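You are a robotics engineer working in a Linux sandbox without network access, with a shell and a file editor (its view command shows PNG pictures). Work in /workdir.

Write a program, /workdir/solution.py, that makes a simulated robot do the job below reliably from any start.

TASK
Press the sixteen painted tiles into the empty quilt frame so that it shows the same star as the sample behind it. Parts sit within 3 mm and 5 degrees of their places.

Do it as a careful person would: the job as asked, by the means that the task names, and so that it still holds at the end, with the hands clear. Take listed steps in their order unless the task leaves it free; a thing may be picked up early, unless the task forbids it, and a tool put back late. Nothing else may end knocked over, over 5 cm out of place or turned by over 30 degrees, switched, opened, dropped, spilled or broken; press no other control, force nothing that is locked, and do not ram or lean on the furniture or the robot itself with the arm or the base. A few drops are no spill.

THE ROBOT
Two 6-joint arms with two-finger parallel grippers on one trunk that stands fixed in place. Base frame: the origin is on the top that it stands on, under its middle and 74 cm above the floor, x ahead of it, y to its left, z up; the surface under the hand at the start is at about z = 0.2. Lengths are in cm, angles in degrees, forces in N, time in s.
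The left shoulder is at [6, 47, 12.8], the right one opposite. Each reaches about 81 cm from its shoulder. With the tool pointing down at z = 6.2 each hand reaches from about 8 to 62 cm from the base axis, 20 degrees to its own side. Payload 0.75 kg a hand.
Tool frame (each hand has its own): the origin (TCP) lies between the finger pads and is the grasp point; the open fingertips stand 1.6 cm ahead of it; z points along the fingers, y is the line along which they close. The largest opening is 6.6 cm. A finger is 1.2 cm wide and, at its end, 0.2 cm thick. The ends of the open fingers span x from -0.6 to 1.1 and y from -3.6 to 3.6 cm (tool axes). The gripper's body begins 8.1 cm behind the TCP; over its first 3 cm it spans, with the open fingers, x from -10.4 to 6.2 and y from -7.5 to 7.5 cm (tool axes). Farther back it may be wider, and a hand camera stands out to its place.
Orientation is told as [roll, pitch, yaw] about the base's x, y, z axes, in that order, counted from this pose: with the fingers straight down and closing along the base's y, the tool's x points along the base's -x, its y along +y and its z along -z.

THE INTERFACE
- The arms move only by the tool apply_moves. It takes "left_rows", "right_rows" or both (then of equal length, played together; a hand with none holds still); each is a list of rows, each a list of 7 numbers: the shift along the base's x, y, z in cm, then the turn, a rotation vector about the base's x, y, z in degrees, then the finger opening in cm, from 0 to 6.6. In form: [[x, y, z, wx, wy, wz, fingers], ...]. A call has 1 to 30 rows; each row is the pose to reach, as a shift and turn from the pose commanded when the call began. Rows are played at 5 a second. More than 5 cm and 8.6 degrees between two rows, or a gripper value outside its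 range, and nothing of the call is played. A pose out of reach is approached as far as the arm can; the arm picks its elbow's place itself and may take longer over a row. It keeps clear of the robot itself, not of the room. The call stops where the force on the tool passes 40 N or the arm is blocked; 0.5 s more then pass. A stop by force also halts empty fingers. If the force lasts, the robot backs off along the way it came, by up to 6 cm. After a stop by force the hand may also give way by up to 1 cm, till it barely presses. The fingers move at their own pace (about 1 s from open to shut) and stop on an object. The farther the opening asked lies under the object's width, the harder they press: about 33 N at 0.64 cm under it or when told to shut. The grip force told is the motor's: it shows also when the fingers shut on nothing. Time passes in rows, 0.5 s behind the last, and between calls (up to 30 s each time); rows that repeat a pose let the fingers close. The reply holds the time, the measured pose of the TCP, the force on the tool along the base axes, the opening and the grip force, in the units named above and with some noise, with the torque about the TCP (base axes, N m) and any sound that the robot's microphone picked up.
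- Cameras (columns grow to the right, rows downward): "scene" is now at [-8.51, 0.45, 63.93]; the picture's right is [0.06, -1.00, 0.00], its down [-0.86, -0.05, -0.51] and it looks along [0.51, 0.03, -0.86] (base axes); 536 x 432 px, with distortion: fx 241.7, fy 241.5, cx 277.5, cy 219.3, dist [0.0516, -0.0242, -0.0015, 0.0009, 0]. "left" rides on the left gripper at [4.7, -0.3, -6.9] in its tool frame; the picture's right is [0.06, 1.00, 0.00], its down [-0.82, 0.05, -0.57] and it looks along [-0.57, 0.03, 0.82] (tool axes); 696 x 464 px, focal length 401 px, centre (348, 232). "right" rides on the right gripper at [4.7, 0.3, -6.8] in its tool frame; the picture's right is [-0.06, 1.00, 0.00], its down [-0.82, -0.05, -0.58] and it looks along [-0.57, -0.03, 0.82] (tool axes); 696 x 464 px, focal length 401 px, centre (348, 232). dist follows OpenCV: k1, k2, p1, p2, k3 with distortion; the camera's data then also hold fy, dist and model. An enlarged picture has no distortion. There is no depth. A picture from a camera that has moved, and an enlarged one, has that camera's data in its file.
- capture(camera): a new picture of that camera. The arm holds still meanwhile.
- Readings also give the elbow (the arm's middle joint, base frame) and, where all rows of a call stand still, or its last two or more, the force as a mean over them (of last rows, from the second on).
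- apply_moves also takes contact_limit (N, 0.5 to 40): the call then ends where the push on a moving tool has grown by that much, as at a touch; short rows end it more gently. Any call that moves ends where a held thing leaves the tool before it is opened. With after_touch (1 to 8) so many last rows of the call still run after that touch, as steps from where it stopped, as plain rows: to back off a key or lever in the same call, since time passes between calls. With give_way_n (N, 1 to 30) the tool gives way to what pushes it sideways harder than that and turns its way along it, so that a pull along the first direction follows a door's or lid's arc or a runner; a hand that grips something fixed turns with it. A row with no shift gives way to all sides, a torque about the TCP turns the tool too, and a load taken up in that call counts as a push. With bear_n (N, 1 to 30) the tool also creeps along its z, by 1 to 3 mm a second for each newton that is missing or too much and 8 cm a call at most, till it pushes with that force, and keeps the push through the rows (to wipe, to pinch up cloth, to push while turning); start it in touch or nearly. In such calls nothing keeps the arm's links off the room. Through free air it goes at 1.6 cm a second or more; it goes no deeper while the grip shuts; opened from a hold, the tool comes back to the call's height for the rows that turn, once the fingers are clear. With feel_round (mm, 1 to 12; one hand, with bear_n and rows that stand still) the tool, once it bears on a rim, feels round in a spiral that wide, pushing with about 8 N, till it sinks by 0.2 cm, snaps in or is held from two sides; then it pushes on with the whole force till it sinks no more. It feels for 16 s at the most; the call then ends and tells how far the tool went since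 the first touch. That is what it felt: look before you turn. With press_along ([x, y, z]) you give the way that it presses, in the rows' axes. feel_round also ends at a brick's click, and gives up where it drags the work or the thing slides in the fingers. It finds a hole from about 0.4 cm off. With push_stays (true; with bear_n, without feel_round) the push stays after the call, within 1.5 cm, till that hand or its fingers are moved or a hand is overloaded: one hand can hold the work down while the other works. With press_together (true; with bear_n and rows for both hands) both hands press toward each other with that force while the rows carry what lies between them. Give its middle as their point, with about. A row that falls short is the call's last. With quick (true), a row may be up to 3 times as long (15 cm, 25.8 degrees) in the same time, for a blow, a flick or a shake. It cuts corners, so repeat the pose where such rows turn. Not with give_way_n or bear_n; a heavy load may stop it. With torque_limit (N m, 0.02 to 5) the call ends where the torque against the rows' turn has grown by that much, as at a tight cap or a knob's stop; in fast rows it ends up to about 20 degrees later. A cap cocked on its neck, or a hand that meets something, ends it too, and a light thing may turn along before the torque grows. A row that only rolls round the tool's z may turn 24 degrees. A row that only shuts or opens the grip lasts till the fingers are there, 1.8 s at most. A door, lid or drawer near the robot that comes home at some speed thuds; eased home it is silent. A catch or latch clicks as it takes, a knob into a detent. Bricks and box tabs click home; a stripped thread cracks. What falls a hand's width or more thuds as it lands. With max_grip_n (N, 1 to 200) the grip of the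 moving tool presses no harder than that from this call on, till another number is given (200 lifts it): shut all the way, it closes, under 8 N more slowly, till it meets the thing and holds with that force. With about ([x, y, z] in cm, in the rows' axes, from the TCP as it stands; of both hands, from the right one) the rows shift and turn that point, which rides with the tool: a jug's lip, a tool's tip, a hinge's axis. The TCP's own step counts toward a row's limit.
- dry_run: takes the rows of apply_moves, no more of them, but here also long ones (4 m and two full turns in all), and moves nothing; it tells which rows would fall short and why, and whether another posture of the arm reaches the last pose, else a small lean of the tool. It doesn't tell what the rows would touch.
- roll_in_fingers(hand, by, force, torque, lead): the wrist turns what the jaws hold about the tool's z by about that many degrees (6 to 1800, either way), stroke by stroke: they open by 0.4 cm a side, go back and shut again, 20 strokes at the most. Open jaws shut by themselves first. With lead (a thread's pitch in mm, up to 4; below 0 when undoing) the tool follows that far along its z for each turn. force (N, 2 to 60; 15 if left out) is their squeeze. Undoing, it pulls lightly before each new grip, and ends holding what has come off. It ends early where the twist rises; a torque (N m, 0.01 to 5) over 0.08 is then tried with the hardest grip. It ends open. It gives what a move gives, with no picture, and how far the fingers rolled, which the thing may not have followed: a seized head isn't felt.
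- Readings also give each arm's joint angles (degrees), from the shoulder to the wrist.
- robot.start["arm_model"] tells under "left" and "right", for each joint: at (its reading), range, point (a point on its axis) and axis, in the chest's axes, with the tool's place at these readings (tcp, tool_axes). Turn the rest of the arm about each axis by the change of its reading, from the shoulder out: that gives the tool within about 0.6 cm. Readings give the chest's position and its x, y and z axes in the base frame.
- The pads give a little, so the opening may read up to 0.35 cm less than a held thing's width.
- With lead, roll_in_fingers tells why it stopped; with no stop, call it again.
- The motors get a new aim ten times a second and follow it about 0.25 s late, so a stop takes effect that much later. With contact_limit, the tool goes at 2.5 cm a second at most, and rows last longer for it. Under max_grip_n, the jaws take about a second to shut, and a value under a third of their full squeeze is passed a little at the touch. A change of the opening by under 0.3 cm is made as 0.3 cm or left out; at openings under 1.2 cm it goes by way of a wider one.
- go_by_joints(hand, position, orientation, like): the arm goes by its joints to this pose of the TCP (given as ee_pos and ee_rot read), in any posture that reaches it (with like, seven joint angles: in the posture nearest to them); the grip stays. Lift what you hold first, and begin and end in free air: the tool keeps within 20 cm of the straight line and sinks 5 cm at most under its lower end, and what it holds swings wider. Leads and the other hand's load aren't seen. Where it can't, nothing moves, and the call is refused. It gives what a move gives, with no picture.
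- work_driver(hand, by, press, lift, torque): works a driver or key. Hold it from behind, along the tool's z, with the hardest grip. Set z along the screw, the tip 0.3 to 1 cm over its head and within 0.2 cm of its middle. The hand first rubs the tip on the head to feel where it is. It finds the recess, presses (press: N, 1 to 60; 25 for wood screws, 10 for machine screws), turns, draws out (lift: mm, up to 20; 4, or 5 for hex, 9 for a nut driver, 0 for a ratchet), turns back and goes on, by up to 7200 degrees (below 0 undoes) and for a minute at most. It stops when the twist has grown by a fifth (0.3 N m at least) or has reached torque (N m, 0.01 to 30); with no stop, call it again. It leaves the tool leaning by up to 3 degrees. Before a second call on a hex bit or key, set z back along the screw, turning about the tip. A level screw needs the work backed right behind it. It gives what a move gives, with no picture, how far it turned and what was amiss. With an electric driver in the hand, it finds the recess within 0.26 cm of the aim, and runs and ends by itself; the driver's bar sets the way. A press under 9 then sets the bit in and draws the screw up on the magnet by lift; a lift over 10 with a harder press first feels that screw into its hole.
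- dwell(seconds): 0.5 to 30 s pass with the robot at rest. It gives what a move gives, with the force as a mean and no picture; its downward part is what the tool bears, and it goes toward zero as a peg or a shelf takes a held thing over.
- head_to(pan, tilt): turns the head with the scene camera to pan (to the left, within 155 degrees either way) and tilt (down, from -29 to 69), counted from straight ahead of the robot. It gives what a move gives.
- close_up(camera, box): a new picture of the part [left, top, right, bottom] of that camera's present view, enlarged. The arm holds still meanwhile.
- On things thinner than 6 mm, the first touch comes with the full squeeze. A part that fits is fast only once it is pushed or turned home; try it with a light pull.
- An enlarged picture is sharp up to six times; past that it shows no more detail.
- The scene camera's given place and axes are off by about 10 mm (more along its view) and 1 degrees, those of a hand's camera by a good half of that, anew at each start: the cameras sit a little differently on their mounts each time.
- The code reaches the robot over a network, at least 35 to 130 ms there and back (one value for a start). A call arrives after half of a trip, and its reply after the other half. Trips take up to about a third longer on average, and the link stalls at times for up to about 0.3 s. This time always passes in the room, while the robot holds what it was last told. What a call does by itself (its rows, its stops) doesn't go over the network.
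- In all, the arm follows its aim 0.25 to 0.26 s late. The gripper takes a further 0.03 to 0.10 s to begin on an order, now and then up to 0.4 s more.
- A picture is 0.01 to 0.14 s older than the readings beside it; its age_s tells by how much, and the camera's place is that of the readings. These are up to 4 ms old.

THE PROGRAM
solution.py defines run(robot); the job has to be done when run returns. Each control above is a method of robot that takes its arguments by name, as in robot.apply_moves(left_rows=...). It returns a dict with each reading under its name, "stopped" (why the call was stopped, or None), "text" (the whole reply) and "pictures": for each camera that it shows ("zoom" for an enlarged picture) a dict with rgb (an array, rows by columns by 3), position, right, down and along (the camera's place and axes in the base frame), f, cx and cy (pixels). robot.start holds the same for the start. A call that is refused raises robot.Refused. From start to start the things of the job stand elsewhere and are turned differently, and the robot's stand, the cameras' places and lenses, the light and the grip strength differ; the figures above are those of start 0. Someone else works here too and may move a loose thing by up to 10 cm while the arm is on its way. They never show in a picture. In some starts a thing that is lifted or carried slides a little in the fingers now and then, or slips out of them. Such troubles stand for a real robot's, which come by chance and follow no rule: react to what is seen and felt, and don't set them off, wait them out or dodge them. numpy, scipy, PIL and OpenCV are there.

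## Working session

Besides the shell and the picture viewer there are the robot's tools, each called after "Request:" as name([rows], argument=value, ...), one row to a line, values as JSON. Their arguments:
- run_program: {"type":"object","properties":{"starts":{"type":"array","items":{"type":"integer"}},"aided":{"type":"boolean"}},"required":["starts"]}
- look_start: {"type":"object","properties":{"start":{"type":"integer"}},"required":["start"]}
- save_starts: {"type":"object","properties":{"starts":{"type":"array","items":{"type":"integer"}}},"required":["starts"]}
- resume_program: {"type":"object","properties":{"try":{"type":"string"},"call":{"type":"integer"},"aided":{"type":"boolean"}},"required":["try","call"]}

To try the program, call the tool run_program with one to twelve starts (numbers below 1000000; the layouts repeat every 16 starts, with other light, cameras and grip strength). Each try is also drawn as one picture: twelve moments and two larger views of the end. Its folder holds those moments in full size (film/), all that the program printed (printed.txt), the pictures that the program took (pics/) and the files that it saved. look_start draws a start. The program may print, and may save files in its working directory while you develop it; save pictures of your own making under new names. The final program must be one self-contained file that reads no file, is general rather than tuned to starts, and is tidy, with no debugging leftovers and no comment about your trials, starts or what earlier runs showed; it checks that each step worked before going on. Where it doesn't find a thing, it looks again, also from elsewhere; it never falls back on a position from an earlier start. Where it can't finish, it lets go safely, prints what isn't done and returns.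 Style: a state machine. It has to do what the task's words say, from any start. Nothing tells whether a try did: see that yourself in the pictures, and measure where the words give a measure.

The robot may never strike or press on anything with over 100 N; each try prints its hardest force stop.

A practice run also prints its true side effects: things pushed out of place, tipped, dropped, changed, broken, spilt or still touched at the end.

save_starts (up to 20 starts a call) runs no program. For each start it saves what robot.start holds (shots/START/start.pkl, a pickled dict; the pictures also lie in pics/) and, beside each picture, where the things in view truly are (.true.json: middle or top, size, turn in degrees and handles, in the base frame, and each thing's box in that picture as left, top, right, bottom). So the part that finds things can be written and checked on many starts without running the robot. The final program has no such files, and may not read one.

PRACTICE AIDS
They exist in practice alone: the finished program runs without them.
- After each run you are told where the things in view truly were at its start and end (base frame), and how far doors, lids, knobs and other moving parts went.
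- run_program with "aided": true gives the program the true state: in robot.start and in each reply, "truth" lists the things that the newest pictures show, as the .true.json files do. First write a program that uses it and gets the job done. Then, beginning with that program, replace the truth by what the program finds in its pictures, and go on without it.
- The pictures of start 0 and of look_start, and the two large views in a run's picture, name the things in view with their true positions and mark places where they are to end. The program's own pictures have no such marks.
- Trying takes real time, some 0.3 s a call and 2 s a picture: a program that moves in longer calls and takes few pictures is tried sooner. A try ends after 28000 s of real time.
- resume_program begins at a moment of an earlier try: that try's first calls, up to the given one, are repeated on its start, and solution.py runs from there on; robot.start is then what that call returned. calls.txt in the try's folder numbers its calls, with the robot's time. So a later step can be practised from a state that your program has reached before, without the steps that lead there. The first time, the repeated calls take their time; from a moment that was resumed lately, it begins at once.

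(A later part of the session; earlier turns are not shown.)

```bash
cd /workdir; cat src/z_run.py
```

```text
# ---------------------------------------------------------------- the state machine

HEAD_POSES = [(0, 55), (0, 62), (12, 50), (-12, 50)]
PARKING = [(25, 47, 25), (30, 50, 34)]
LOOKOUTS = [(12, 20, 22), (26, 36, 22)]
TILT = 6.5 * DEG
DIP = TILE * np.sin(TILT)
PRESS_FORCE = 18.0
MOST_STEPS, MOST_IDLE_SURVEYS, MOST_RECOVERIES = 700, 12, 20


class State(Enum):
    SURVEY = auto()
    CALIBRATE = auto()
    PLAN = auto()
    SEARCH = auto()
    INSPECT = auto()
    NUDGE = auto()
    APPROACH = auto()
    GRIP = auto()
    CARRY = auto()
    INSERT = auto()
    SET_DOWN = auto()
    RELEASE = auto()
    PRESS = auto()
    RECOVER = auto()
    FINISH = auto()
    DONE = auto()


class Quilter:
    """The job as a state machine: each state has a method of its name, which returns the next state."""

    def __init__(self, robot):
        self.robot = robot
        self.arms = [Arm(robot, "left"), Arm(robot, "right")]
        self.table = Table()
        self.uncalibrated = list(self.arms)
        self.mount = np.eye(4)
        self.job = self.held = self.fixtures = None
        self.tries = self.idle_surveys = self.recoveries = 0
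        self.fresh = False
        self.presses, self.rechecked, self.missed = Counter(), set(), []

    def run(self):
        state = State.SURVEY
        for step in itertools.count():
            if state is State.DONE:
                return
            if step == MOST_STEPS:
                state = State.FINISH
            try:
                state = getattr(self, state.name.lower())()
            except (Interrupted, self.robot.Refused):
                self.recoveries += 1
                state = State.RECOVER if self.recoveries < MOST_RECOVERIES and step < MOST_STEPS else State.FINISH

    # ------------------------------------------------------------ moving

    def travel(self, arm, pose, opening=None):
        arm.follow(self.table.route(arm, pose), opening)

    def lift_clear(self, arm):
        """Raise the fingertips, or the tile between them, above everything on the table."""
        carried = arm is self.arm and self.held is not None
        lowest = apply(arm.pose @ self.held, tile_corners())[:, 2].min() if carried else apply(arm.pose, TIP)[2]
        height = self.table.clear_height(self.job.tile if carried else None) - lowest
        if height > 0.5:
            arm.rise(height)

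    def park(self, arm, choice=0):
        pose = arm.upright_at(PARKING[choice % len(PARKING)])
        if apart(arm.pose, pose)[0] > 4:
            self.lift_clear(arm)
            self.travel(arm, pose, OPEN)

    def take_over(self, arm):
        """Let one arm work, with the other out of its way."""
        for other in self.arms:
            if other is not arm:
                self.park(other)
        self.arm = arm
        self.lift_clear(arm)

    def hover(self, opening):
        """Bring the job's arm above the place where its job starts."""
        job = self.job
        self.take_over(job.arm)
        height = max(HOVER, self.table.clear_height() - apply(job.start, TIP)[2])
        self.travel(job.arm, shift(z=height) @ job.start, opening)

    def above(self, target):
        """The pose at which the held tile is carried over a target."""
        height = self.table.clear_height(self.job.tile) - apply(target, tile_corners())[:, 2].min()
        return shift(z=height) @ target @ inverse(self.held)

    # ------------------------------------------------------------ looking

    def enlarge(self, view, low, high):
        """An enlarged scene picture of a box in the base frame."""
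        pixels = view.project(apply(inverse(view.pose), box_points(low, high, (2, 2, 2))))
        box = np.clip([pixels.min(0), pixels.max(0)], 0, view.rgb.shape[1::-1])
        return View(self.robot.close_up(camera="scene", box=[int(v) for v in box.ravel()])["pictures"]["zoom"])

    def find_frame(self, view):
        """Find the empty frame, and by it how the scene camera truly sits on its mount."""
        guess = search_frame(view, view.pose)
        if guess is not None:
            fit = fit_frame(view, inverse(view.pose) @ guess, spread_of(1.5 * DEG, 1.5), 1.0)
            if fit.support > 0.75:
                place = on_level(view, view.pose, view.project(fit.pose[:3, 3]), FRAME_TOP)
                self.table.frame = rigid(rot_z(heading(view.pose @ fit.pose)), place)
                self.mount = inverse(view.pose) @ self.table.frame @ inverse(fit.pose)

    def scene_camera(self, view):
        """The scene camera's true pose, corrected by the frame in its picture."""
        table, camera = self.table, view.pose @ self.mount
        fit = fit_frame(view, inverse(camera) @ table.frame, spread_of(0.5 * DEG, 0.5), 0.45, (), table.seated_poses())
        return table.frame @ inverse(fit.pose) if fit.support > 0.7 and fit.count > 100 else camera

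    def lying_tiles(self, views, camera):
        """The tiles that pictures from afar show lying flat on the table."""
        return [tile for tile in distinct([tile for view in views for tile in find_tiles(view, camera)])
                if slope(tile.pose) < 6 * DEG and not self.table.over_frame(tile.place, 2)
                and not self.table.on_sample(camera[:3, 3], tile.place)]

    def map_tiles(self, views, camera):
        """Note the tiles that lie flat or in their pockets and, if any are missing, where strays may be."""
        table, tiles = self.table, self.lying_tiles(views, camera)
        shown = {cell for cell in CELLS
                 if paint_share(views[0], inverse(camera) @ table.seat(cell), table.pattern[cell][0])[0] > 0.7}
        tiles += [Tile(table.pattern[cell][0], table.seat(cell)) for cell in shown - table.filled]
        table.loose = [tile for tile in tiles if all(level_distance(tile.place, place) > 1.5 for place in self.missed)]
        table.strays = []
        if self.fixtures is None:
            self.fixtures = np.concatenate([np.zeros((0, 3))] + self.odd_patches(views, camera, np.zeros((0, 3))))
        elif len(table.loose) + len(table.filled & shown) < len(CELLS):
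            for patch in sorted(self.odd_patches(views, camera, self.fixtures), key=len, reverse=True):
                place = patch.mean(0)
                if 4 < place[0] < 62 and abs(place[1]) < 56 and not table.on_sample(camera[:3, 3], place) \
                        and all(np.linalg.norm(place - stray[:3, 3]) > 3.5 for stray in table.strays):
                    table.strays.append(rigid(place=place))
        for cell in table.filled - shown - self.rechecked:
            if not any(table.near_pocket(stray[:3, 3], cell) for stray in table.strays):
                self.rechecked.add(cell)
                table.filled.remove(cell)
                table.loose.append(Tile(table.pattern[cell][0], table.seat(cell)))

    def odd_patches(self, views, camera, fixtures):
        """The patches of wood or paint that are neither the frame, known tiles nor the given fixtures."""
        frame, tiles, fixtures = self.table.frame, self.table.tiles(), apply(inverse(camera), fixtures)
        return [patch for view in views
                for patch in Surprise(view, camera, frame, tiles, view.spots(fixtures, 0.8)).patches()]

    def hand_surprise(self, view, without=None):
        arm = self.arm
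        return Surprise(view, arm.camera, self.table.frame, self.table.tiles(without), view.mask(arm.fingers(), 3))

    def sight_frame(self, view, guesses=(np.zeros(3),), reach=0.6, bodies=()):
        """Correct the arm's model by the frame in its camera's picture. Tells whether the frame showed."""
        arm, table = self.arm, self.table
        bodies = arm.fingers() + list(bodies) + [
            apply(inverse(arm.camera) @ tile.pose, tile_corners()) for tile in table.loose
            if self.held is None or tile is not self.job.tile]
        fit = max((fit_frame(view, inverse(arm.camera) @ table.frame @ rigid(place=guess),
                             spread_of(3 * reach * DEG, 1.5 * reach), reach, bodies, table.seated_poses())
                   for guess in guesses), key=lambda fit: fit.count * fit.support)
        if fit.support < 0.6 or fit.count < 40:
            return False
        arm.model.learn(arm.q, table.frame, inverse(arm.tool_in_camera) @ fit.pose, fit.covariance)
        return True

    def sight_tile(self, view):
        """Update the job's tile and its neighbours from a hand's picture. Tells whether it is there."""
        arm, table, tile = self.arm, self.table, self.job.tile
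        if tile.face_down:
            pose = self.hand_surprise(view, tile).find_again(tile)
            tile.pose = tile.pose if pose is None else pose
            return pose is not None
        seen = [other for other in find_near_tiles(view, arm.camera, view.mask(arm.fingers(), 3), tile)
                if 0.5 < other.place[2] < 6.5 and not table.on_sample(arm.camera[:3, 3], other.place)]
        found = False
        for other in seen:
            if slope(other.pose) < 5 * DEG and other.place[2] < THICK + 0.6:
                other.pose = rigid(rot_z(heading(other.pose)), other.place)
            known = min(table.loose, key=lambda known: np.linalg.norm(known.place - other.place))
            if known.colour == other.colour and level_distance(known.place, other.place) < 2.5:
                if known is tile or np.linalg.norm(other.place - tile.place) < 10:
                    known.pose = other.pose
                found |= known is tile
            elif not table.over_frame(other.place) and other.support > 0.7:
                table.loose.append(other)
        return found

    def sight_held(self, view):
        """Measure how the tile sits in the fingers. Tells whether it showed."""
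        arm = self.arm
        hidden, guess = view.mask(arm.fingers()), arm.tool_in_camera @ self.held
        fit = fit_tile(view, guess, spread_of(5 * DEG, 0.5), 0.5, self.job.tile.colour, hidden)
        for lean, ahead in itertools.product((0, -15, 15, -30, 30), (0, -0.8, 0.8)):
            if fit.support > 0.7:
                break
            slid = rigid(rot_y(lean * DEG), TIP + (ahead, 0, 0)) @ rigid(place=-TIP) @ self.held
            other = fit_tile(view, arm.tool_in_camera @ slid, spread_of(10 * DEG, 0.8), 0.7,
                             self.job.tile.colour, hidden)
            fit = max(fit, other, key=lambda fit: fit.support)
        if fit.support > 0.5:
            self.held = inverse(arm.tool_in_camera) @ fit.pose
        return fit.support > 0.5

    def viewpoints(self, arm):
        """Poses from which a hand's camera sees the frame from different sides."""
        centre = self.table.frame[:3, 3]
        outward = unit((centre - arm.linkage.shoulder) * (1, 1, 0))
        for turn, height in ((0, 15), (-65, 11), (65, 11), (-30, 13), (30, 13), (0, 10)):
            yaw = rot_z(np.arctan2(outward[1], outward[0]) + turn * DEG)
            place = centre - 0.7 * height * yaw[:, 0] + height * UP
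            poses = (rigid(yaw @ TOOL_DOWN, place - back * outward) for back in range(0, 30, 2))
            pose = next((pose for pose in poses if self.table.hand_gap(arm, pose) > 6
                         and arm.model.joints(pose)[ELBOW] > 45 * DEG), None)
            if pose is not None:
                yield pose

    # ------------------------------------------------------------ the states

    def survey(self):
        """With the arms aside, find the frame, read the sample and map the tiles."""
        table = self.table
        if self.idle_surveys == MOST_IDLE_SURVEYS:
            return State.FINISH
        for arm in self.arms:
            self.park(arm, self.idle_surveys)
        pan, tilt = HEAD_POSES[self.idle_surveys % len(HEAD_POSES)]
        self.idle_surveys += 1
        self.robot.head_to(pan=pan, tilt=tilt)
        whole = View(self.robot.capture(camera="scene")["pictures"]["scene"])
        views = [self.enlarge(whole, (8, -28, 0), (62, 28, 0))]
        if table.frame is None:
            self.find_frame(views[0])
        if table.frame is None:
            return State.SURVEY
        camera = self.scene_camera(views[0])
        if table.pattern is None:
            x, y = table.frame[:2, 3]
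            sample = read_sample(self.enlarge(whole, (x + 15, y - 30, 0), (x + 40, y + 30, 30)), camera, table.frame)
            if sample is None:
                return State.SURVEY
            table.pattern, table.board = sample
        views += [self.enlarge(whole, (2, 8 * side, 0), (62, 60 * side, 0)) for side in (1, -1)]
        self.map_tiles(views, camera)
        self.fresh = True
        return State.CALIBRATE if self.uncalibrated else State.PLAN

    def calibrate(self):
        """Learn an arm's friction, where its fingers are in its camera, and where that camera truly is."""
        arm = self.uncalibrated[0]
        self.take_over(arm)
        sightings = 0
        for index, pose in enumerate(self.viewpoints(arm)):
            self.travel(arm, pose, OPEN)
            if index == 1:
                arm.measure_friction()
            view = arm.look()
            if arm.tool_in_camera is None:
                fit = fit_fingers(view, inverse(view.pose) @ arm.reading, arm.width)
                if fit.support < 0.5:
                    continue
                arm.tool_in_camera = fit.pose
            guesses = box_points((-2.4, -2.4, 0), (2.4, 2.4, 0), (3, 3, 1)) if not sightings else np.zeros((1, 3))
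            sightings += self.sight_frame(view, guesses, 1.2)
            if sightings == 3:
                break
        if sightings < 2:
            return State.SURVEY
        self.uncalibrated.remove(arm)
        return State.CALIBRATE if self.uncalibrated else State.PLAN

    def plan(self):
        """Choose the next move; when none is left, look once more before ending."""
        table = self.table
        self.job, self.tries = None, 0
        if table.strays and len(table.tiles()) < len(CELLS):
            return State.INSPECT
        if table.open_cells() and table.loose:
            self.job = table.next_job(self.arms, self.arm)
        if self.job is not None:
            self.fresh = False
            return State.NUDGE if self.job.pushed else State.APPROACH
        if self.fresh and not table.open_cells():
            return State.FINISH
        return State.SEARCH if self.fresh and len(table.tiles()) < len(CELLS) else State.SURVEY

    def search(self):
        """Look with the hands' cameras for tiles that the scene camera has not shown."""
        table = self.table
        self.fresh = False
        for arm, place in itertools.product(self.arms, LOOKOUTS):
            self.take_over(arm)
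            self.travel(arm, arm.upright_at(place), OPEN)
            table.loose += [tile for tile in self.lying_tiles([arm.look()], arm.camera)
                            if table.is_free(tile.place, None, TILE - 1)]
        return State.PLAN

    def inspect(self):
        """Look closely at a stray to see how it lies; a standing one must show one of its broad faces."""
        table = self.table
        stray = table.strays.pop(0)
        effort, arm, pose = table.easiest(self.arms, stray, grasps=STAND_OFFS)
        if np.isinf(effort):
            return State.PLAN
        self.take_over(arm)
        self.travel(arm, pose, OPEN)
        view, place = arm.look(), stray[:3, 3]
        if table.over_frame(place, 3):
            self.sight_frame(view)
        surprise = self.hand_surprise(view)
        tile = surprise.find_stray(place)
        if tile is not None and abs(tile.pose[:3, 2] @ unit(arm.camera[:3, 3] - tile.place)) > 0.25:
            table.strays = [other for other in table.strays if level_distance(other[:3, 3], tile.place) > 4.5]
            table.loose.append(tile)
            return State.PLAN
        table.setbacks.append(pose)
        self.tries += 1
        if self.tries > 3 or not any(level_distance(patch.mean(0), place) < 5 for patch in surprise.patches()):
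            return State.PLAN
        table.strays.insert(0, stray @ rigid(rot_z(60 * DEG)) if tile is None else slantwise(tile))
        return State.INSPECT

    def nudge(self):
        """Push the tile with the shut fingertips; the next survey shows how it has come to lie."""
        job = self.job
        self.hover(SHUT)
        self.table.setbacks.append(job.start)
        if job.arm.can_reach(job.start) and job.arm.settle(job.start, 0.4):
            job.arm.glide(job.target @ job.grasp, 0.4)
        return State.SURVEY

    def approach(self):
        """Go above the tile and make sure that it is there and that the fingers have room."""
        job, table = self.job, self.table
        self.hover(APPROACH_OPENING)
        view = job.arm.look()
        if table.over_frame(job.tile.place):
            self.sight_frame(view)
        if not self.sight_tile(view):
            table.setbacks.append(job.start)
            self.missed.append(job.tile.place)
            return State.SURVEY
        if job.cell is not None and table.pocket_under(job.tile) == job.cell and self.presses[job.cell] < 3:
            return State.PRESS
        if not job.arm.can_reach(job.start):
            table.blocked.append(job.start)
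        return State.GRIP if np.isfinite(table.effort(job.arm, job.start, job.tile)) else State.PLAN

    def grip(self):
        """Look again from just above the tile, go down round it and shut the fingers."""
        job, arm, table = self.job, self.arm, self.table
        pose = job.start
        self.travel(arm, shift(z=arm.pose[2, 3] - pose[2, 3]) @ pose)
        arm.glide(shift(z=2.2) @ pose)
        if not self.sight_tile(arm.look()) or apart(pose, job.start)[0] > 1:
            table.setbacks.append(pose)
            return State.SURVEY
        pose = job.start
        arm.settle(shift(z=1.5) @ pose, 0.25)
        if arm.settle(pose, 0.2, pace=0.4):
            self.held = inverse(arm.pose) @ job.tile.pose
            arm.set_fingers(SHUT)
            if abs(arm.width - TILE) < 0.4:
                return State.CARRY
            self.held = None
            arm.set_fingers(APPROACH_OPENING)
        table.setbacks.append(pose)
        return State.SURVEY

    def carry(self):
        """Take the tile above its target and measure both, the tile in the fingers and the frame."""
        job, arm, table = self.job, self.arm, self.table
        self.lift_clear(arm)
        self.travel(arm, self.above(job.target))
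        view = arm.look()
        if not arm.holding:
            return State.RECOVER
        shown = job.tile.colour is not None and self.sight_held(view)
        if job.cell is None:
            return State.SET_DOWN
        self.sight_frame(view, bodies=[apply(arm.tool_in_camera @ self.held, tile_corners())])
        self.tries += 1
        too_deep = apply(inverse(self.held), TIP)[2] < -1.5
        if self.tries <= 5 and not too_deep and self.entry_corners():
            return State.INSERT if shown else State.CARRY
        table.setbacks.append(job.target @ job.grasp)
        return self.divert()

    def divert(self):
        """Make a free spot the held tile's target, so that it can be gripped anew."""
        job, arm, table = self.job, self.arm, self.table
        spots = [rigid(rot_z(turn), place) for place in table.free_spots(job.tile) for turn in np.arange(8) * 45 * DEG]
        job.cell, job.target = None, table.easiest_spot(arm, job.tile, inverse(self.held), spots)[1]
        return State.CARRY

    def tilted(self, corner, push, height, tilt):
        """The tool's pose with the tile tilted to one corner, which is pushed outward and at a height over the rim."""
        turn = Rotation.from_rotvec(np.cross(UP, corner) * tilt).as_matrix()
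        point = corner * TILE / 2
        bottom = rigid(turn, point + push * corner + height * UP - turn @ point)
        return self.rim() @ bottom @ shift(z=THICK) @ inverse(self.held)

    def rim(self):
        return self.job.target @ shift(z=DEPTH - THICK)

    def underside(self):
        """The pose of the held tile's underside in the axes of the pocket's rim."""
        return inverse(self.rim()) @ self.arm.pose @ self.held @ shift(z=-THICK)

    def entry_corners(self):
        """The corners with which the tile can go in first, those that bend the elbow most at the front."""
        arm, options = self.arm, []
        for corner in box_points((-1, -1, 0), (1, 1, 0), (2, 2, 1)):
            poses = [self.tilted(corner, 0, 0, tilt) for tilt in (TILT, 0)]
            if all(within_limits(arm.model.joints(pose)) and self.table.hand_gap(arm, pose) > 0 for pose in poses):
                options.append((arm.model.joints(poses[0])[ELBOW], corner))
        return [corner for _, corner in sorted(options, key=lambda option: -option[0])]

    def insert(self):
        """Dip one corner into the pocket, slide it against both walls, then level the tile and push it down."""
        arm = self.arm
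        corners = self.entry_corners()[:2]
        corner = corners[(self.tries - 1) // 2 % len(corners)]

        def low_corner():
            """How far the low corner is from each wall, and its height over the rim."""
            point = apply(self.underside(), corner * TILE / 2)
            return (TILE / 2 - point * corner) * np.abs(corner), point[2]

        arm.settle(self.tilted(corner, -0.4, 0.5, TILT), 0.25)
        depth = DIP
        for _ in range(3):
            arm.glide(self.tilted(corner, -0.4, -depth, TILT), 0.25, touching=True)
            if low_corner()[1] < -0.35:
                break
            depth += 0.25
        push = 0.25 * np.abs(corner)
        for _ in range(3):
            depth += 0.15
            arm.glide(self.tilted(corner, push, -depth, TILT), 0.15, touching=True)
            short, height = low_corner()
            if short.max() < 0.15 or height > -0.15:
                break
            push += np.where(short > 0.15, short + 0.1, 0)
        if short.max() < 0.25 and short.min() > -0.25 and height < -0.15:
            arm.follow([arm.model.joints(self.tilted(corner, push, -depth - 0.7 * share, TILT * (1 - share)))
                        for share in np.linspace(0, 1, 9)[1:]], touching=True)
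            arm.glide(self.tilted(corner, 0, -depth - 0.9, 0), 0.15, touching=True)
            place = self.underside()[:3, 3]
            if place[2] < -0.3 and np.abs(place[:2]).max() < 0.25:
                return State.RELEASE
        arm.relax()
        arm.glide(shift(z=1.2) @ arm.pose, 0.25)
        return State.CARRY

    def set_down(self):
        """Lower the tile till it rests on the table."""
        pose = self.job.target @ inverse(self.held)
        self.arm.settle(shift(z=1) @ pose, 0.4)
        for depth in (0.3, 0.7, 1.1):
            self.arm.glide(shift(z=-depth) @ pose, 0.3, touching=True)
            if self.arm.pose[2, 3] > pose[2, 3] - depth + 0.25 and self.arm.pose[2, 3] < pose[2, 3] + 0.25:
                break
        return State.RELEASE

    def release(self):
        """Let go, rise and see how the tile lies."""
        job, arm = self.job, self.arm
        arm.relax()
        job.tile.pose, self.held = job.target, None
        arm.set_fingers(RELEASE_OPENING)
        arm.rise(4.0)
        if job.tile.colour is None:
            self.table.loose.remove(job.tile)
            self.table.strays.insert(0, slantwise(job.tile))
            return State.PLAN
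        view = arm.look()
        if job.cell is not None:
            self.sight_frame(view)
        if not self.sight_tile(view):
            return State.SURVEY
        return State.PRESS if job.cell is not None and self.table.pocket_under(job.tile) == job.cell else State.PLAN

    def press(self):
        """Press the tile home with the shut fingertips and feel how high its face stands."""
        job, arm, table = self.job, self.arm, self.table
        self.presses[job.cell] += 1
        touch = job.target @ shift(z=GRIP_DEPTH) @ job.grasp
        self.travel(arm, shift(z=2.5) @ touch, SHUT)
        arm.glide(shift(z=0.6) @ touch)
        for depth in (0.6, 1.0, 1.4):
            arm.glide(shift(z=-depth) @ touch, 0.3, touching=True)
            if arm.upward_force > PRESS_FORCE:
                break
        height = arm.pose[2, 3] - touch[2, 3]
        arm.relax()
        arm.rise(3.0)
        if abs(height) < 0.3:
            table.filled.add(job.cell)
            table.loose.remove(job.tile)
            self.idle_surveys = 0
        return State.PLAN

    def recover(self):
        """After a stop: go on with a tile that is still held, or else look at everything again."""
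        arm = self.arm
        self.fresh = False
        if self.held is not None and arm.holding:
            self.tries += 1
            return State.CARRY
        if self.held is None and self.job is not None:
            self.table.setbacks.append(self.job.start)
        self.held = None
        arm.rise(max(0.5, 9 - arm.pose[2, 3]))
        return State.SURVEY

    def finish(self):
        """Put down what is still held, clear the hands away and say what is left undone."""
        try:
            if self.held is not None and self.arm.holding:
                if self.job.cell is not None:
                    self.divert()
                self.lift_clear(self.arm)
                self.travel(self.arm, self.above(self.job.target))
                self.set_down()
                self.arm.relax()
                self.arm.set_fingers(RELEASE_OPENING)
            self.held = None
            for arm in self.arms:
                self.park(arm)
        except (Interrupted, self.robot.Refused) as trouble:
            print(f"The hands could not be cleared away: {trouble}")
        if self.table.pattern is None:
            print("Not done: the frame or the sample could not be made out.")
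        elif self.table.open_cells():
            names = ", ".join(f"row {row + 1} column {column + 1}" for row, column in self.table.open_cells())
            print(f"Not done: no tile is home in {names} (counted from the far left).")
        else:
            print("All sixteen tiles are home and match the sample.")
        return State.DONE


def run(robot):
    Quilter(robot).run()
```

```bash
cd /workdir; cat src/a_geometry.py src/f_arm.py
```

```text
"""Press sixteen painted tiles into the quilt frame so that it shows the star of the sample.

The scene camera reads the sample and finds the frame and the tiles. The hand cameras then measure
each tile and each pocket relative to the fingers, because the arms' own readings are too coarse.
Lengths are in cm and angles in radians unless a name says otherwise; poses are 4 x 4 matrices.
"""
import itertools
from collections import Counter
from dataclasses import dataclass, field
from enum import Enum, auto

import cv2
import numpy as np
from scipy.ndimage import gaussian_filter1d
from scipy.optimize import linear_sum_assignment
from scipy.spatial.transform import Rotation

DEG = np.pi / 180
TILE, THICK = 4.6, 1.9
PITCH, POCKET, DEPTH = 6.4, 4.7, 0.66
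FRAME_SIDE = 5 * PITCH - POCKET
FRAME_TOP = 1.55
CELLS = list(itertools.product(range(4), repeat=2))
SIDES = np.array([[1.0, 0, 0], [0, 1, 0], [-1, 0, 0], [0, -1, 0]])
UP = np.array([0.0, 0, 1])
TOOL_DOWN = np.diag([-1.0, 1, -1])


# ---------------------------------------------------------------- geometry

def rot_x(a):
    c, s = np.cos(a), np.sin(a)
    return np.array([[1, 0, 0], [0, c, -s], [0, s, c]])


def rot_y(a):
    c, s = np.cos(a), np.sin(a)
    return np.array([[c, 0, s], [0, 1, 0], [-s, 0, c]])


def rot_z(a):
    c, s = np.cos(a), np.sin(a)
    return np.array([[c, -s, 0], [s, c, 0], [0, 0, 1]])


def rigid(turn=np.eye(3), place=(0, 0, 0)):
    pose = np.eye(4)
    pose[:3, :3], pose[:3, 3] = turn, place
    return pose


def shift(x=0.0, y=0.0, z=0.0):
    return rigid(place=(x, y, z))


def inverse(pose):
    return rigid(pose[:3, :3].T, -pose[:3, :3].T @ pose[:3, 3])


def apply(pose, points):
    return np.asarray(points) @ pose[:3, :3].T + pose[:3, 3]


def from_vector(vector):
    """The pose for a rotation vector followed by a shift."""
    return rigid(cv2.Rodrigues(np.array(vector[:3], float))[0], vector[3:6])


def to_vector(pose):
    return np.r_[Rotation.from_matrix(pose[:3, :3]).as_rotvec(), pose[:3, 3]]


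def wrap(angle):
    return (angle + np.pi) % (2 * np.pi) - np.pi


def unit(vectors):
    return vectors / (np.linalg.norm(vectors, axis=-1, keepdims=True) + 1e-12)


def heading(pose):
    return np.arctan2(pose[1, 0], pose[0, 0])


def slope(pose):
    """The angle between a pose's z axis and the vertical."""
    return np.arccos(np.clip(pose[2, 2], -1, 1))


def apart(one, other):
    """The distance and the angle between two poses."""
    step = to_vector(inverse(one) @ other)
    return np.linalg.norm(step[3:]), np.linalg.norm(step[:3])


def level_distance(one, other):
    return np.hypot(*(one - other)[:2])


def box_points(low, high, counts):
    return np.array(list(itertools.product(*map(np.linspace, low, high, counts))))


def box_gap(points, low, high):
    """How near points come to a box; below zero if one lies inside."""
    beyond = np.maximum(np.subtract(low, points), np.subtract(points, high))
    return (np.linalg.norm(np.maximum(beyond, 0), axis=1) + np.minimum(beyond.max(1), 0)).min()


def cell_centre(cell):
    """A pocket's middle in the frame's axes; rows count from the far side, columns from the left."""
    return np.array([(1.5 - cell[0]) * PITCH, (1.5 - cell[1]) * PITCH, 0.0])


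def tile_corners():
    """The corners of a tile in its own axes, whose origin is the middle of its painted face.

    The corner (+x, +y) is the tip of the red, green or blue half."""
    return np.array([[x * TILE / 2, y * TILE / 2, z] for z in (0, -THICK)
                     for x, y in ((1, 1), (-1, 1), (-1, -1), (1, -1))])


def resting(turn, place):
    """The pose of a tile that is turned so, with its centre over a place and its lowest corner on the table."""
    pose = rigid(turn, place) @ shift(z=THICK / 2)
    return shift(z=-apply(pose, tile_corners())[:, 2].min()) @ pose


# ---------------------------------------------------------------- the arms

OPEN, SHUT = 6.6, 0.0
TOOL_ON_WRIST = np.array([[0.0, 0, 1], [0, 1, 0], [-1, 0, 0]])
WAIST, SHOULDER, ELBOW, TWIST, BEND, ROLL = range(6)
LOWEST = np.array([-165, -150, 22, -110, 12, -165]) * DEG
HIGHEST = np.array([165, -14, 156, 110, 118, 165]) * DEG


def within_limits(q, slack=0.0):
    return bool((q > LOWEST - slack).all() and (q < HIGHEST + slack).all())


class Interrupted(Exception):
    """A move ended early: the hand met something or lost what it held."""


class Linkage:
    """An arm's nominal kinematics: waist, shoulder, elbow and a wrist of twist, bend and roll."""

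    def __init__(self, model, chest):
        points = np.array(model["point"], float)
        self.shoulder = points[1] + chest
        self.upper = np.linalg.norm(points[3] - points[1])
        self.fore = np.linalg.norm(points[5] - points[3])
        self.hand = np.linalg.norm(model["tcp"] - points[5])

    def forward(self, q):
        upper = rot_z(q[WAIST]) @ rot_y(q[SHOULDER])
        fore = upper @ rot_y(q[ELBOW])
        tool = fore @ rot_x(q[TWIST]) @ rot_y(q[BEND]) @ rot_x(q[ROLL]) @ TOOL_ON_WRIST
        return rigid(tool, self.shoulder + upper[:, 0] * self.upper + fore[:, 0] * self.fore + tool[:, 2] * self.hand)

    def rows_between(self, start, goal, length, angle):
        """How many steps of at most this length and angle lie between two postures."""
        return max(np.divide(apart(self.forward(start), self.forward(goal)), (length, angle)))

    def load(self, q):
        """The shoulder's load, as a share of that with the arm held out level."""
        return (2 * self.upper * np.cos(q[SHOULDER]) + self.fore * np.cos(q[SHOULDER] + q[ELBOW])) \
            / (2 * self.upper + self.fore)

    def solve(self, pose):
        """The joint angles for a pose; out of reach, those of the stretched arm."""
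        wrist = pose[:3, 3] - pose[:3, 2] * self.hand - self.shoulder
        waist = np.arctan2(wrist[1], wrist[0])
        cosine = (wrist @ wrist - self.upper ** 2 - self.fore ** 2) / (2 * self.upper * self.fore)
        elbow = np.arccos(np.clip(cosine, -1, 1))
        shoulder = -np.arctan2(wrist[2], np.hypot(*wrist[:2])) \
            - np.arctan2(self.fore * np.sin(elbow), self.upper + self.fore * np.cos(elbow))
        rest = (rot_z(waist) @ rot_y(shoulder + elbow)).T @ pose[:3, :3] @ TOOL_ON_WRIST.T
        return np.array([waist, shoulder, elbow, np.arctan2(rest[1, 0], -rest[2, 0]),
                         np.arccos(np.clip(rest[0, 0], -1, 1)), np.arctan2(rest[0, 1], rest[0, 2])])


class Calibration:
    """Where the hand truly is for given motor angles: joint, base and tool offsets in a Kalman filter."""

    PRIOR = np.r_[np.array([1.5, 1.5, 1.5, 3, 3, 3]) * DEG, np.array([0.3, 0.3, 1.5]) * DEG, 2, 2, 0.5,
                  spread_of(0.6 * DEG, 0.2)]
    DRIFT = np.r_[np.full(6, 0.015 * DEG), np.zeros(12)]
    FLOOR = spread_of(0.07 * DEG, 0.02)

    def __init__(self, linkage):
        self.linkage = linkage
        self.covariance = np.diag(self.PRIOR ** 2)
        self.set(np.zeros(18))

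    def set(self, state):
        self.state, self.base, self.tool = state, from_vector(state[6:12]), from_vector(state[12:])

    def pose(self, q):
        return self.base @ self.linkage.forward(q + self.state[:6]) @ self.tool

    def joints(self, pose):
        return self.linkage.solve(inverse(self.base) @ pose @ inverse(self.tool)) - self.state[:6]

    def learn(self, q, thing, seen, covariance):
        """Take in that a thing of known pose was seen at a pose in the tool's axes."""
        def miss(state):
            self.set(state)
            return to_vector(inverse(thing) @ self.pose(q) @ seen)

        start, state = self.state, self.state
        prior, noise = self.covariance + np.diag(self.DRIFT ** 2), covariance + np.diag(self.FLOOR ** 2)
        for _ in range(3):
            base = miss(state)
            jacobian = np.array([(miss(state + step) - base) / 1e-4 for step in np.eye(18) * 1e-4]).T
            gain = prior @ jacobian.T @ np.linalg.inv(jacobian @ prior @ jacobian.T + noise)
            state = start - gain @ (base + jacobian @ (start - state))
        self.covariance = (np.eye(18) - gain @ jacobian) @ prior
        self.set(state)


class Arm:
    """One arm with its hand and camera.

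    Each joint trails its command by up to a friction band. The arm keeps track of where in that
    band each command stands (its play) and leads the joints by it, so that they arrive."""

    def __init__(self, robot, name):
        self.robot, self.name = robot, name
        self.side = 1 if name == "left" else -1
        self.linkage = Linkage(robot.start["arm_model"][name], np.array(robot.start["chest position"], float))
        self.model = Calibration(self.linkage)
        self.friction = np.array([0.33, 0.9, 0.4, 0.12, 0.1, 0.3]) * DEG
        self.opening = OPEN
        self.tool_in_camera = None
        self.take_readings(robot.start)
        self.aim, self.play = self.q, np.zeros(6)

    def take_readings(self, reply):
        turn = Rotation.from_euler("xyz", reply[self.name + "_ee_rot"], degrees=True).as_matrix()
        self.reading = rigid(turn @ TOOL_DOWN, reply[self.name + "_ee_pos"])
        self.q = self.linkage.solve(self.reading)
        self.width = reply[self.name + "_grip_width"]
        self.upward_force = reply[self.name + "_contact_force"][2]

    @property
    def pose(self):
        return self.model.pose(self.q)

    @property
    def holding(self):
        return self.opening == SHUT and self.width > 1

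    def upright_at(self, place):
        """The pose with the fingers straight down at a place, given as for the left arm."""
        return rigid(TOOL_DOWN, np.multiply(place, (1, self.side, 1)))

    def band(self, q):
        return self.friction * np.r_[1, max(self.linkage.load(q), 0.25), 1, 1, 1, 1]

    def row(self, origin, pose):
        turn = Rotation.from_matrix(pose[:3, :3] @ origin[:3, :3].T).as_rotvec(degrees=True)
        return [float(value) for value in (*(pose[:3, 3] - origin[:3, 3]), *turn, self.opening)]

    def can_reach(self, pose):
        """Ask the robot whether the arm can go on to a pose nearby without meeting its own body."""
        row = self.row(self.linkage.forward(self.aim + self.play), self.linkage.forward(self.model.joints(pose)))
        return "fall short" not in self.robot.dry_run(**{self.name + "_rows": [row]})["text"]

    def send(self, commands, opening=None):
        """Play joint commands as rows."""
        self.opening = self.opening if opening is None else opening
        before = self.aim + self.play
        origin, poses = self.linkage.forward(before), []
        for command in commands:
            count = 1 + int(self.linkage.rows_between(before, command, 4.0, 7 * DEG))
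            poses += [self.linkage.forward(q) for q in np.linspace(before, command, count + 1)[1:]]
            before = command
        while poses:
            rows = []
            for pose in poses[:30]:
                rows.append(self.row(origin, pose))
                if np.linalg.norm(rows[-1][3:6]) > 165:
                    break
            reply = self.robot.apply_moves(**{self.name + "_rows": rows})
            self.take_readings(reply)
            if reply["stopped"]:
                self.aim, self.play = self.q, np.zeros(6)
                raise Interrupted(reply["stopped"])
            origin, poses = poses[len(rows) - 1], poses[len(rows):]

    def follow(self, path, opening=None, touching=False):
        """Take the joints through a list of angles, each joint led by its friction band.

        When touching, the aim stays beyond where the hand has got to, so that it keeps pushing."""
        commands, play, before = [], self.play, self.aim
        for q in path:
            lead = np.where(np.abs(q - before) > 1e-5, np.sign(q - before) * self.band(q), play)
            if not commands and np.abs(lead - play).max() > 0.3 * DEG:
                commands.append(before + play + 0.85 * (lead - play))
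            commands.append(q + lead)
            before, play = q, lead
        start = self.q
        self.send(commands + commands[-1:], opening)
        if touching:
            self.aim, self.play = path[-1], play
        else:
            slid = np.abs(self.q - start) > 0.4 * DEG
            rest = np.clip(commands[-1] - self.q, -self.band(self.q), self.band(self.q))
            self.aim, self.play = self.q, np.where(slid, (rest + 2 * play) / 3, rest)

    def glide(self, pose, pace=0.8, opening=None, touching=False):
        """A short move to a pose, easing in at about pace cm a row."""
        goal = self.model.joints(pose)
        if not within_limits(goal, 8 * DEG) or np.abs(goal - self.aim).max() > 60 * DEG:
            raise Interrupted("the pose is out of reach")
        count = 1 + int(self.linkage.rows_between(self.aim, goal, pace, 3 * DEG))
        shares = 1 - (1 - np.arange(1, count + 1) / count) ** 1.5
        self.follow([self.aim + (goal - self.aim) * share for share in shares], opening, touching)

    def settle(self, pose, tolerance, pace=0.8):
        """Glide to a pose, and again while the readings miss it. Tells whether it got there."""
        for _ in range(3):
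            self.glide(pose, pace)
            distance, angle = apart(self.pose, pose)
            if distance < tolerance and angle < 1.5 * DEG:
                return True
        return distance < 2 * tolerance

    def rise(self, height):
        """Go straight up; where that is beyond reach, draw in toward the shoulder as well."""
        inward = unit((self.linkage.shoulder - self.pose[:3, 3]) * (1, 1, 0))
        poses = (rigid(place=height * UP + back * inward) @ self.pose for back in np.arange(0, 6, 0.5))
        self.glide(next((pose for pose in poses if self.model.joints(pose)[ELBOW] > 20 * DEG), self.pose))

    def relax(self):
        """Take back the push, so that the hand stays where it is when the fingers open."""
        command = self.aim + self.play
        q = self.q
        self.send([command + (q - command) * share for share in (0.5, 0.85, 1, 1)])
        self.aim, self.play = self.q, q - self.q

    def set_fingers(self, opening):
        self.send([self.aim + self.play], opening)

    def measure_friction(self):
        """Find each joint's band from the motion that is lost on turning back."""
        swing = np.array([1.2 * self.side, -1.8, 1.5, 1.2, 1.2, 1.5]) * DEG
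        middle, lags = self.aim + self.play, []
        for sign in (1, -1, 1, -1, 1, -1):
            command, goal = self.aim + self.play, middle + sign * swing
            self.send([command + (goal - command) * share for share in (0.4, 0.7, 0.9, 1, 1)])
            self.aim, self.play = self.q, goal - self.q
            lags.append(self.play * np.sign(sign * swing))
        self.friction *= np.clip(np.mean(lags, axis=0), 0.06 * DEG, 1.3 * DEG) / self.band(self.q)
        self.play = -np.sign(swing) * self.band(self.q)

    def look(self):
        return View(self.robot.capture(camera=self.name)["pictures"][self.name])

    @property
    def camera(self):
        return self.pose @ inverse(self.tool_in_camera)

    def fingers(self):
        return finger_bodies(self.tool_in_camera, self.width)
```

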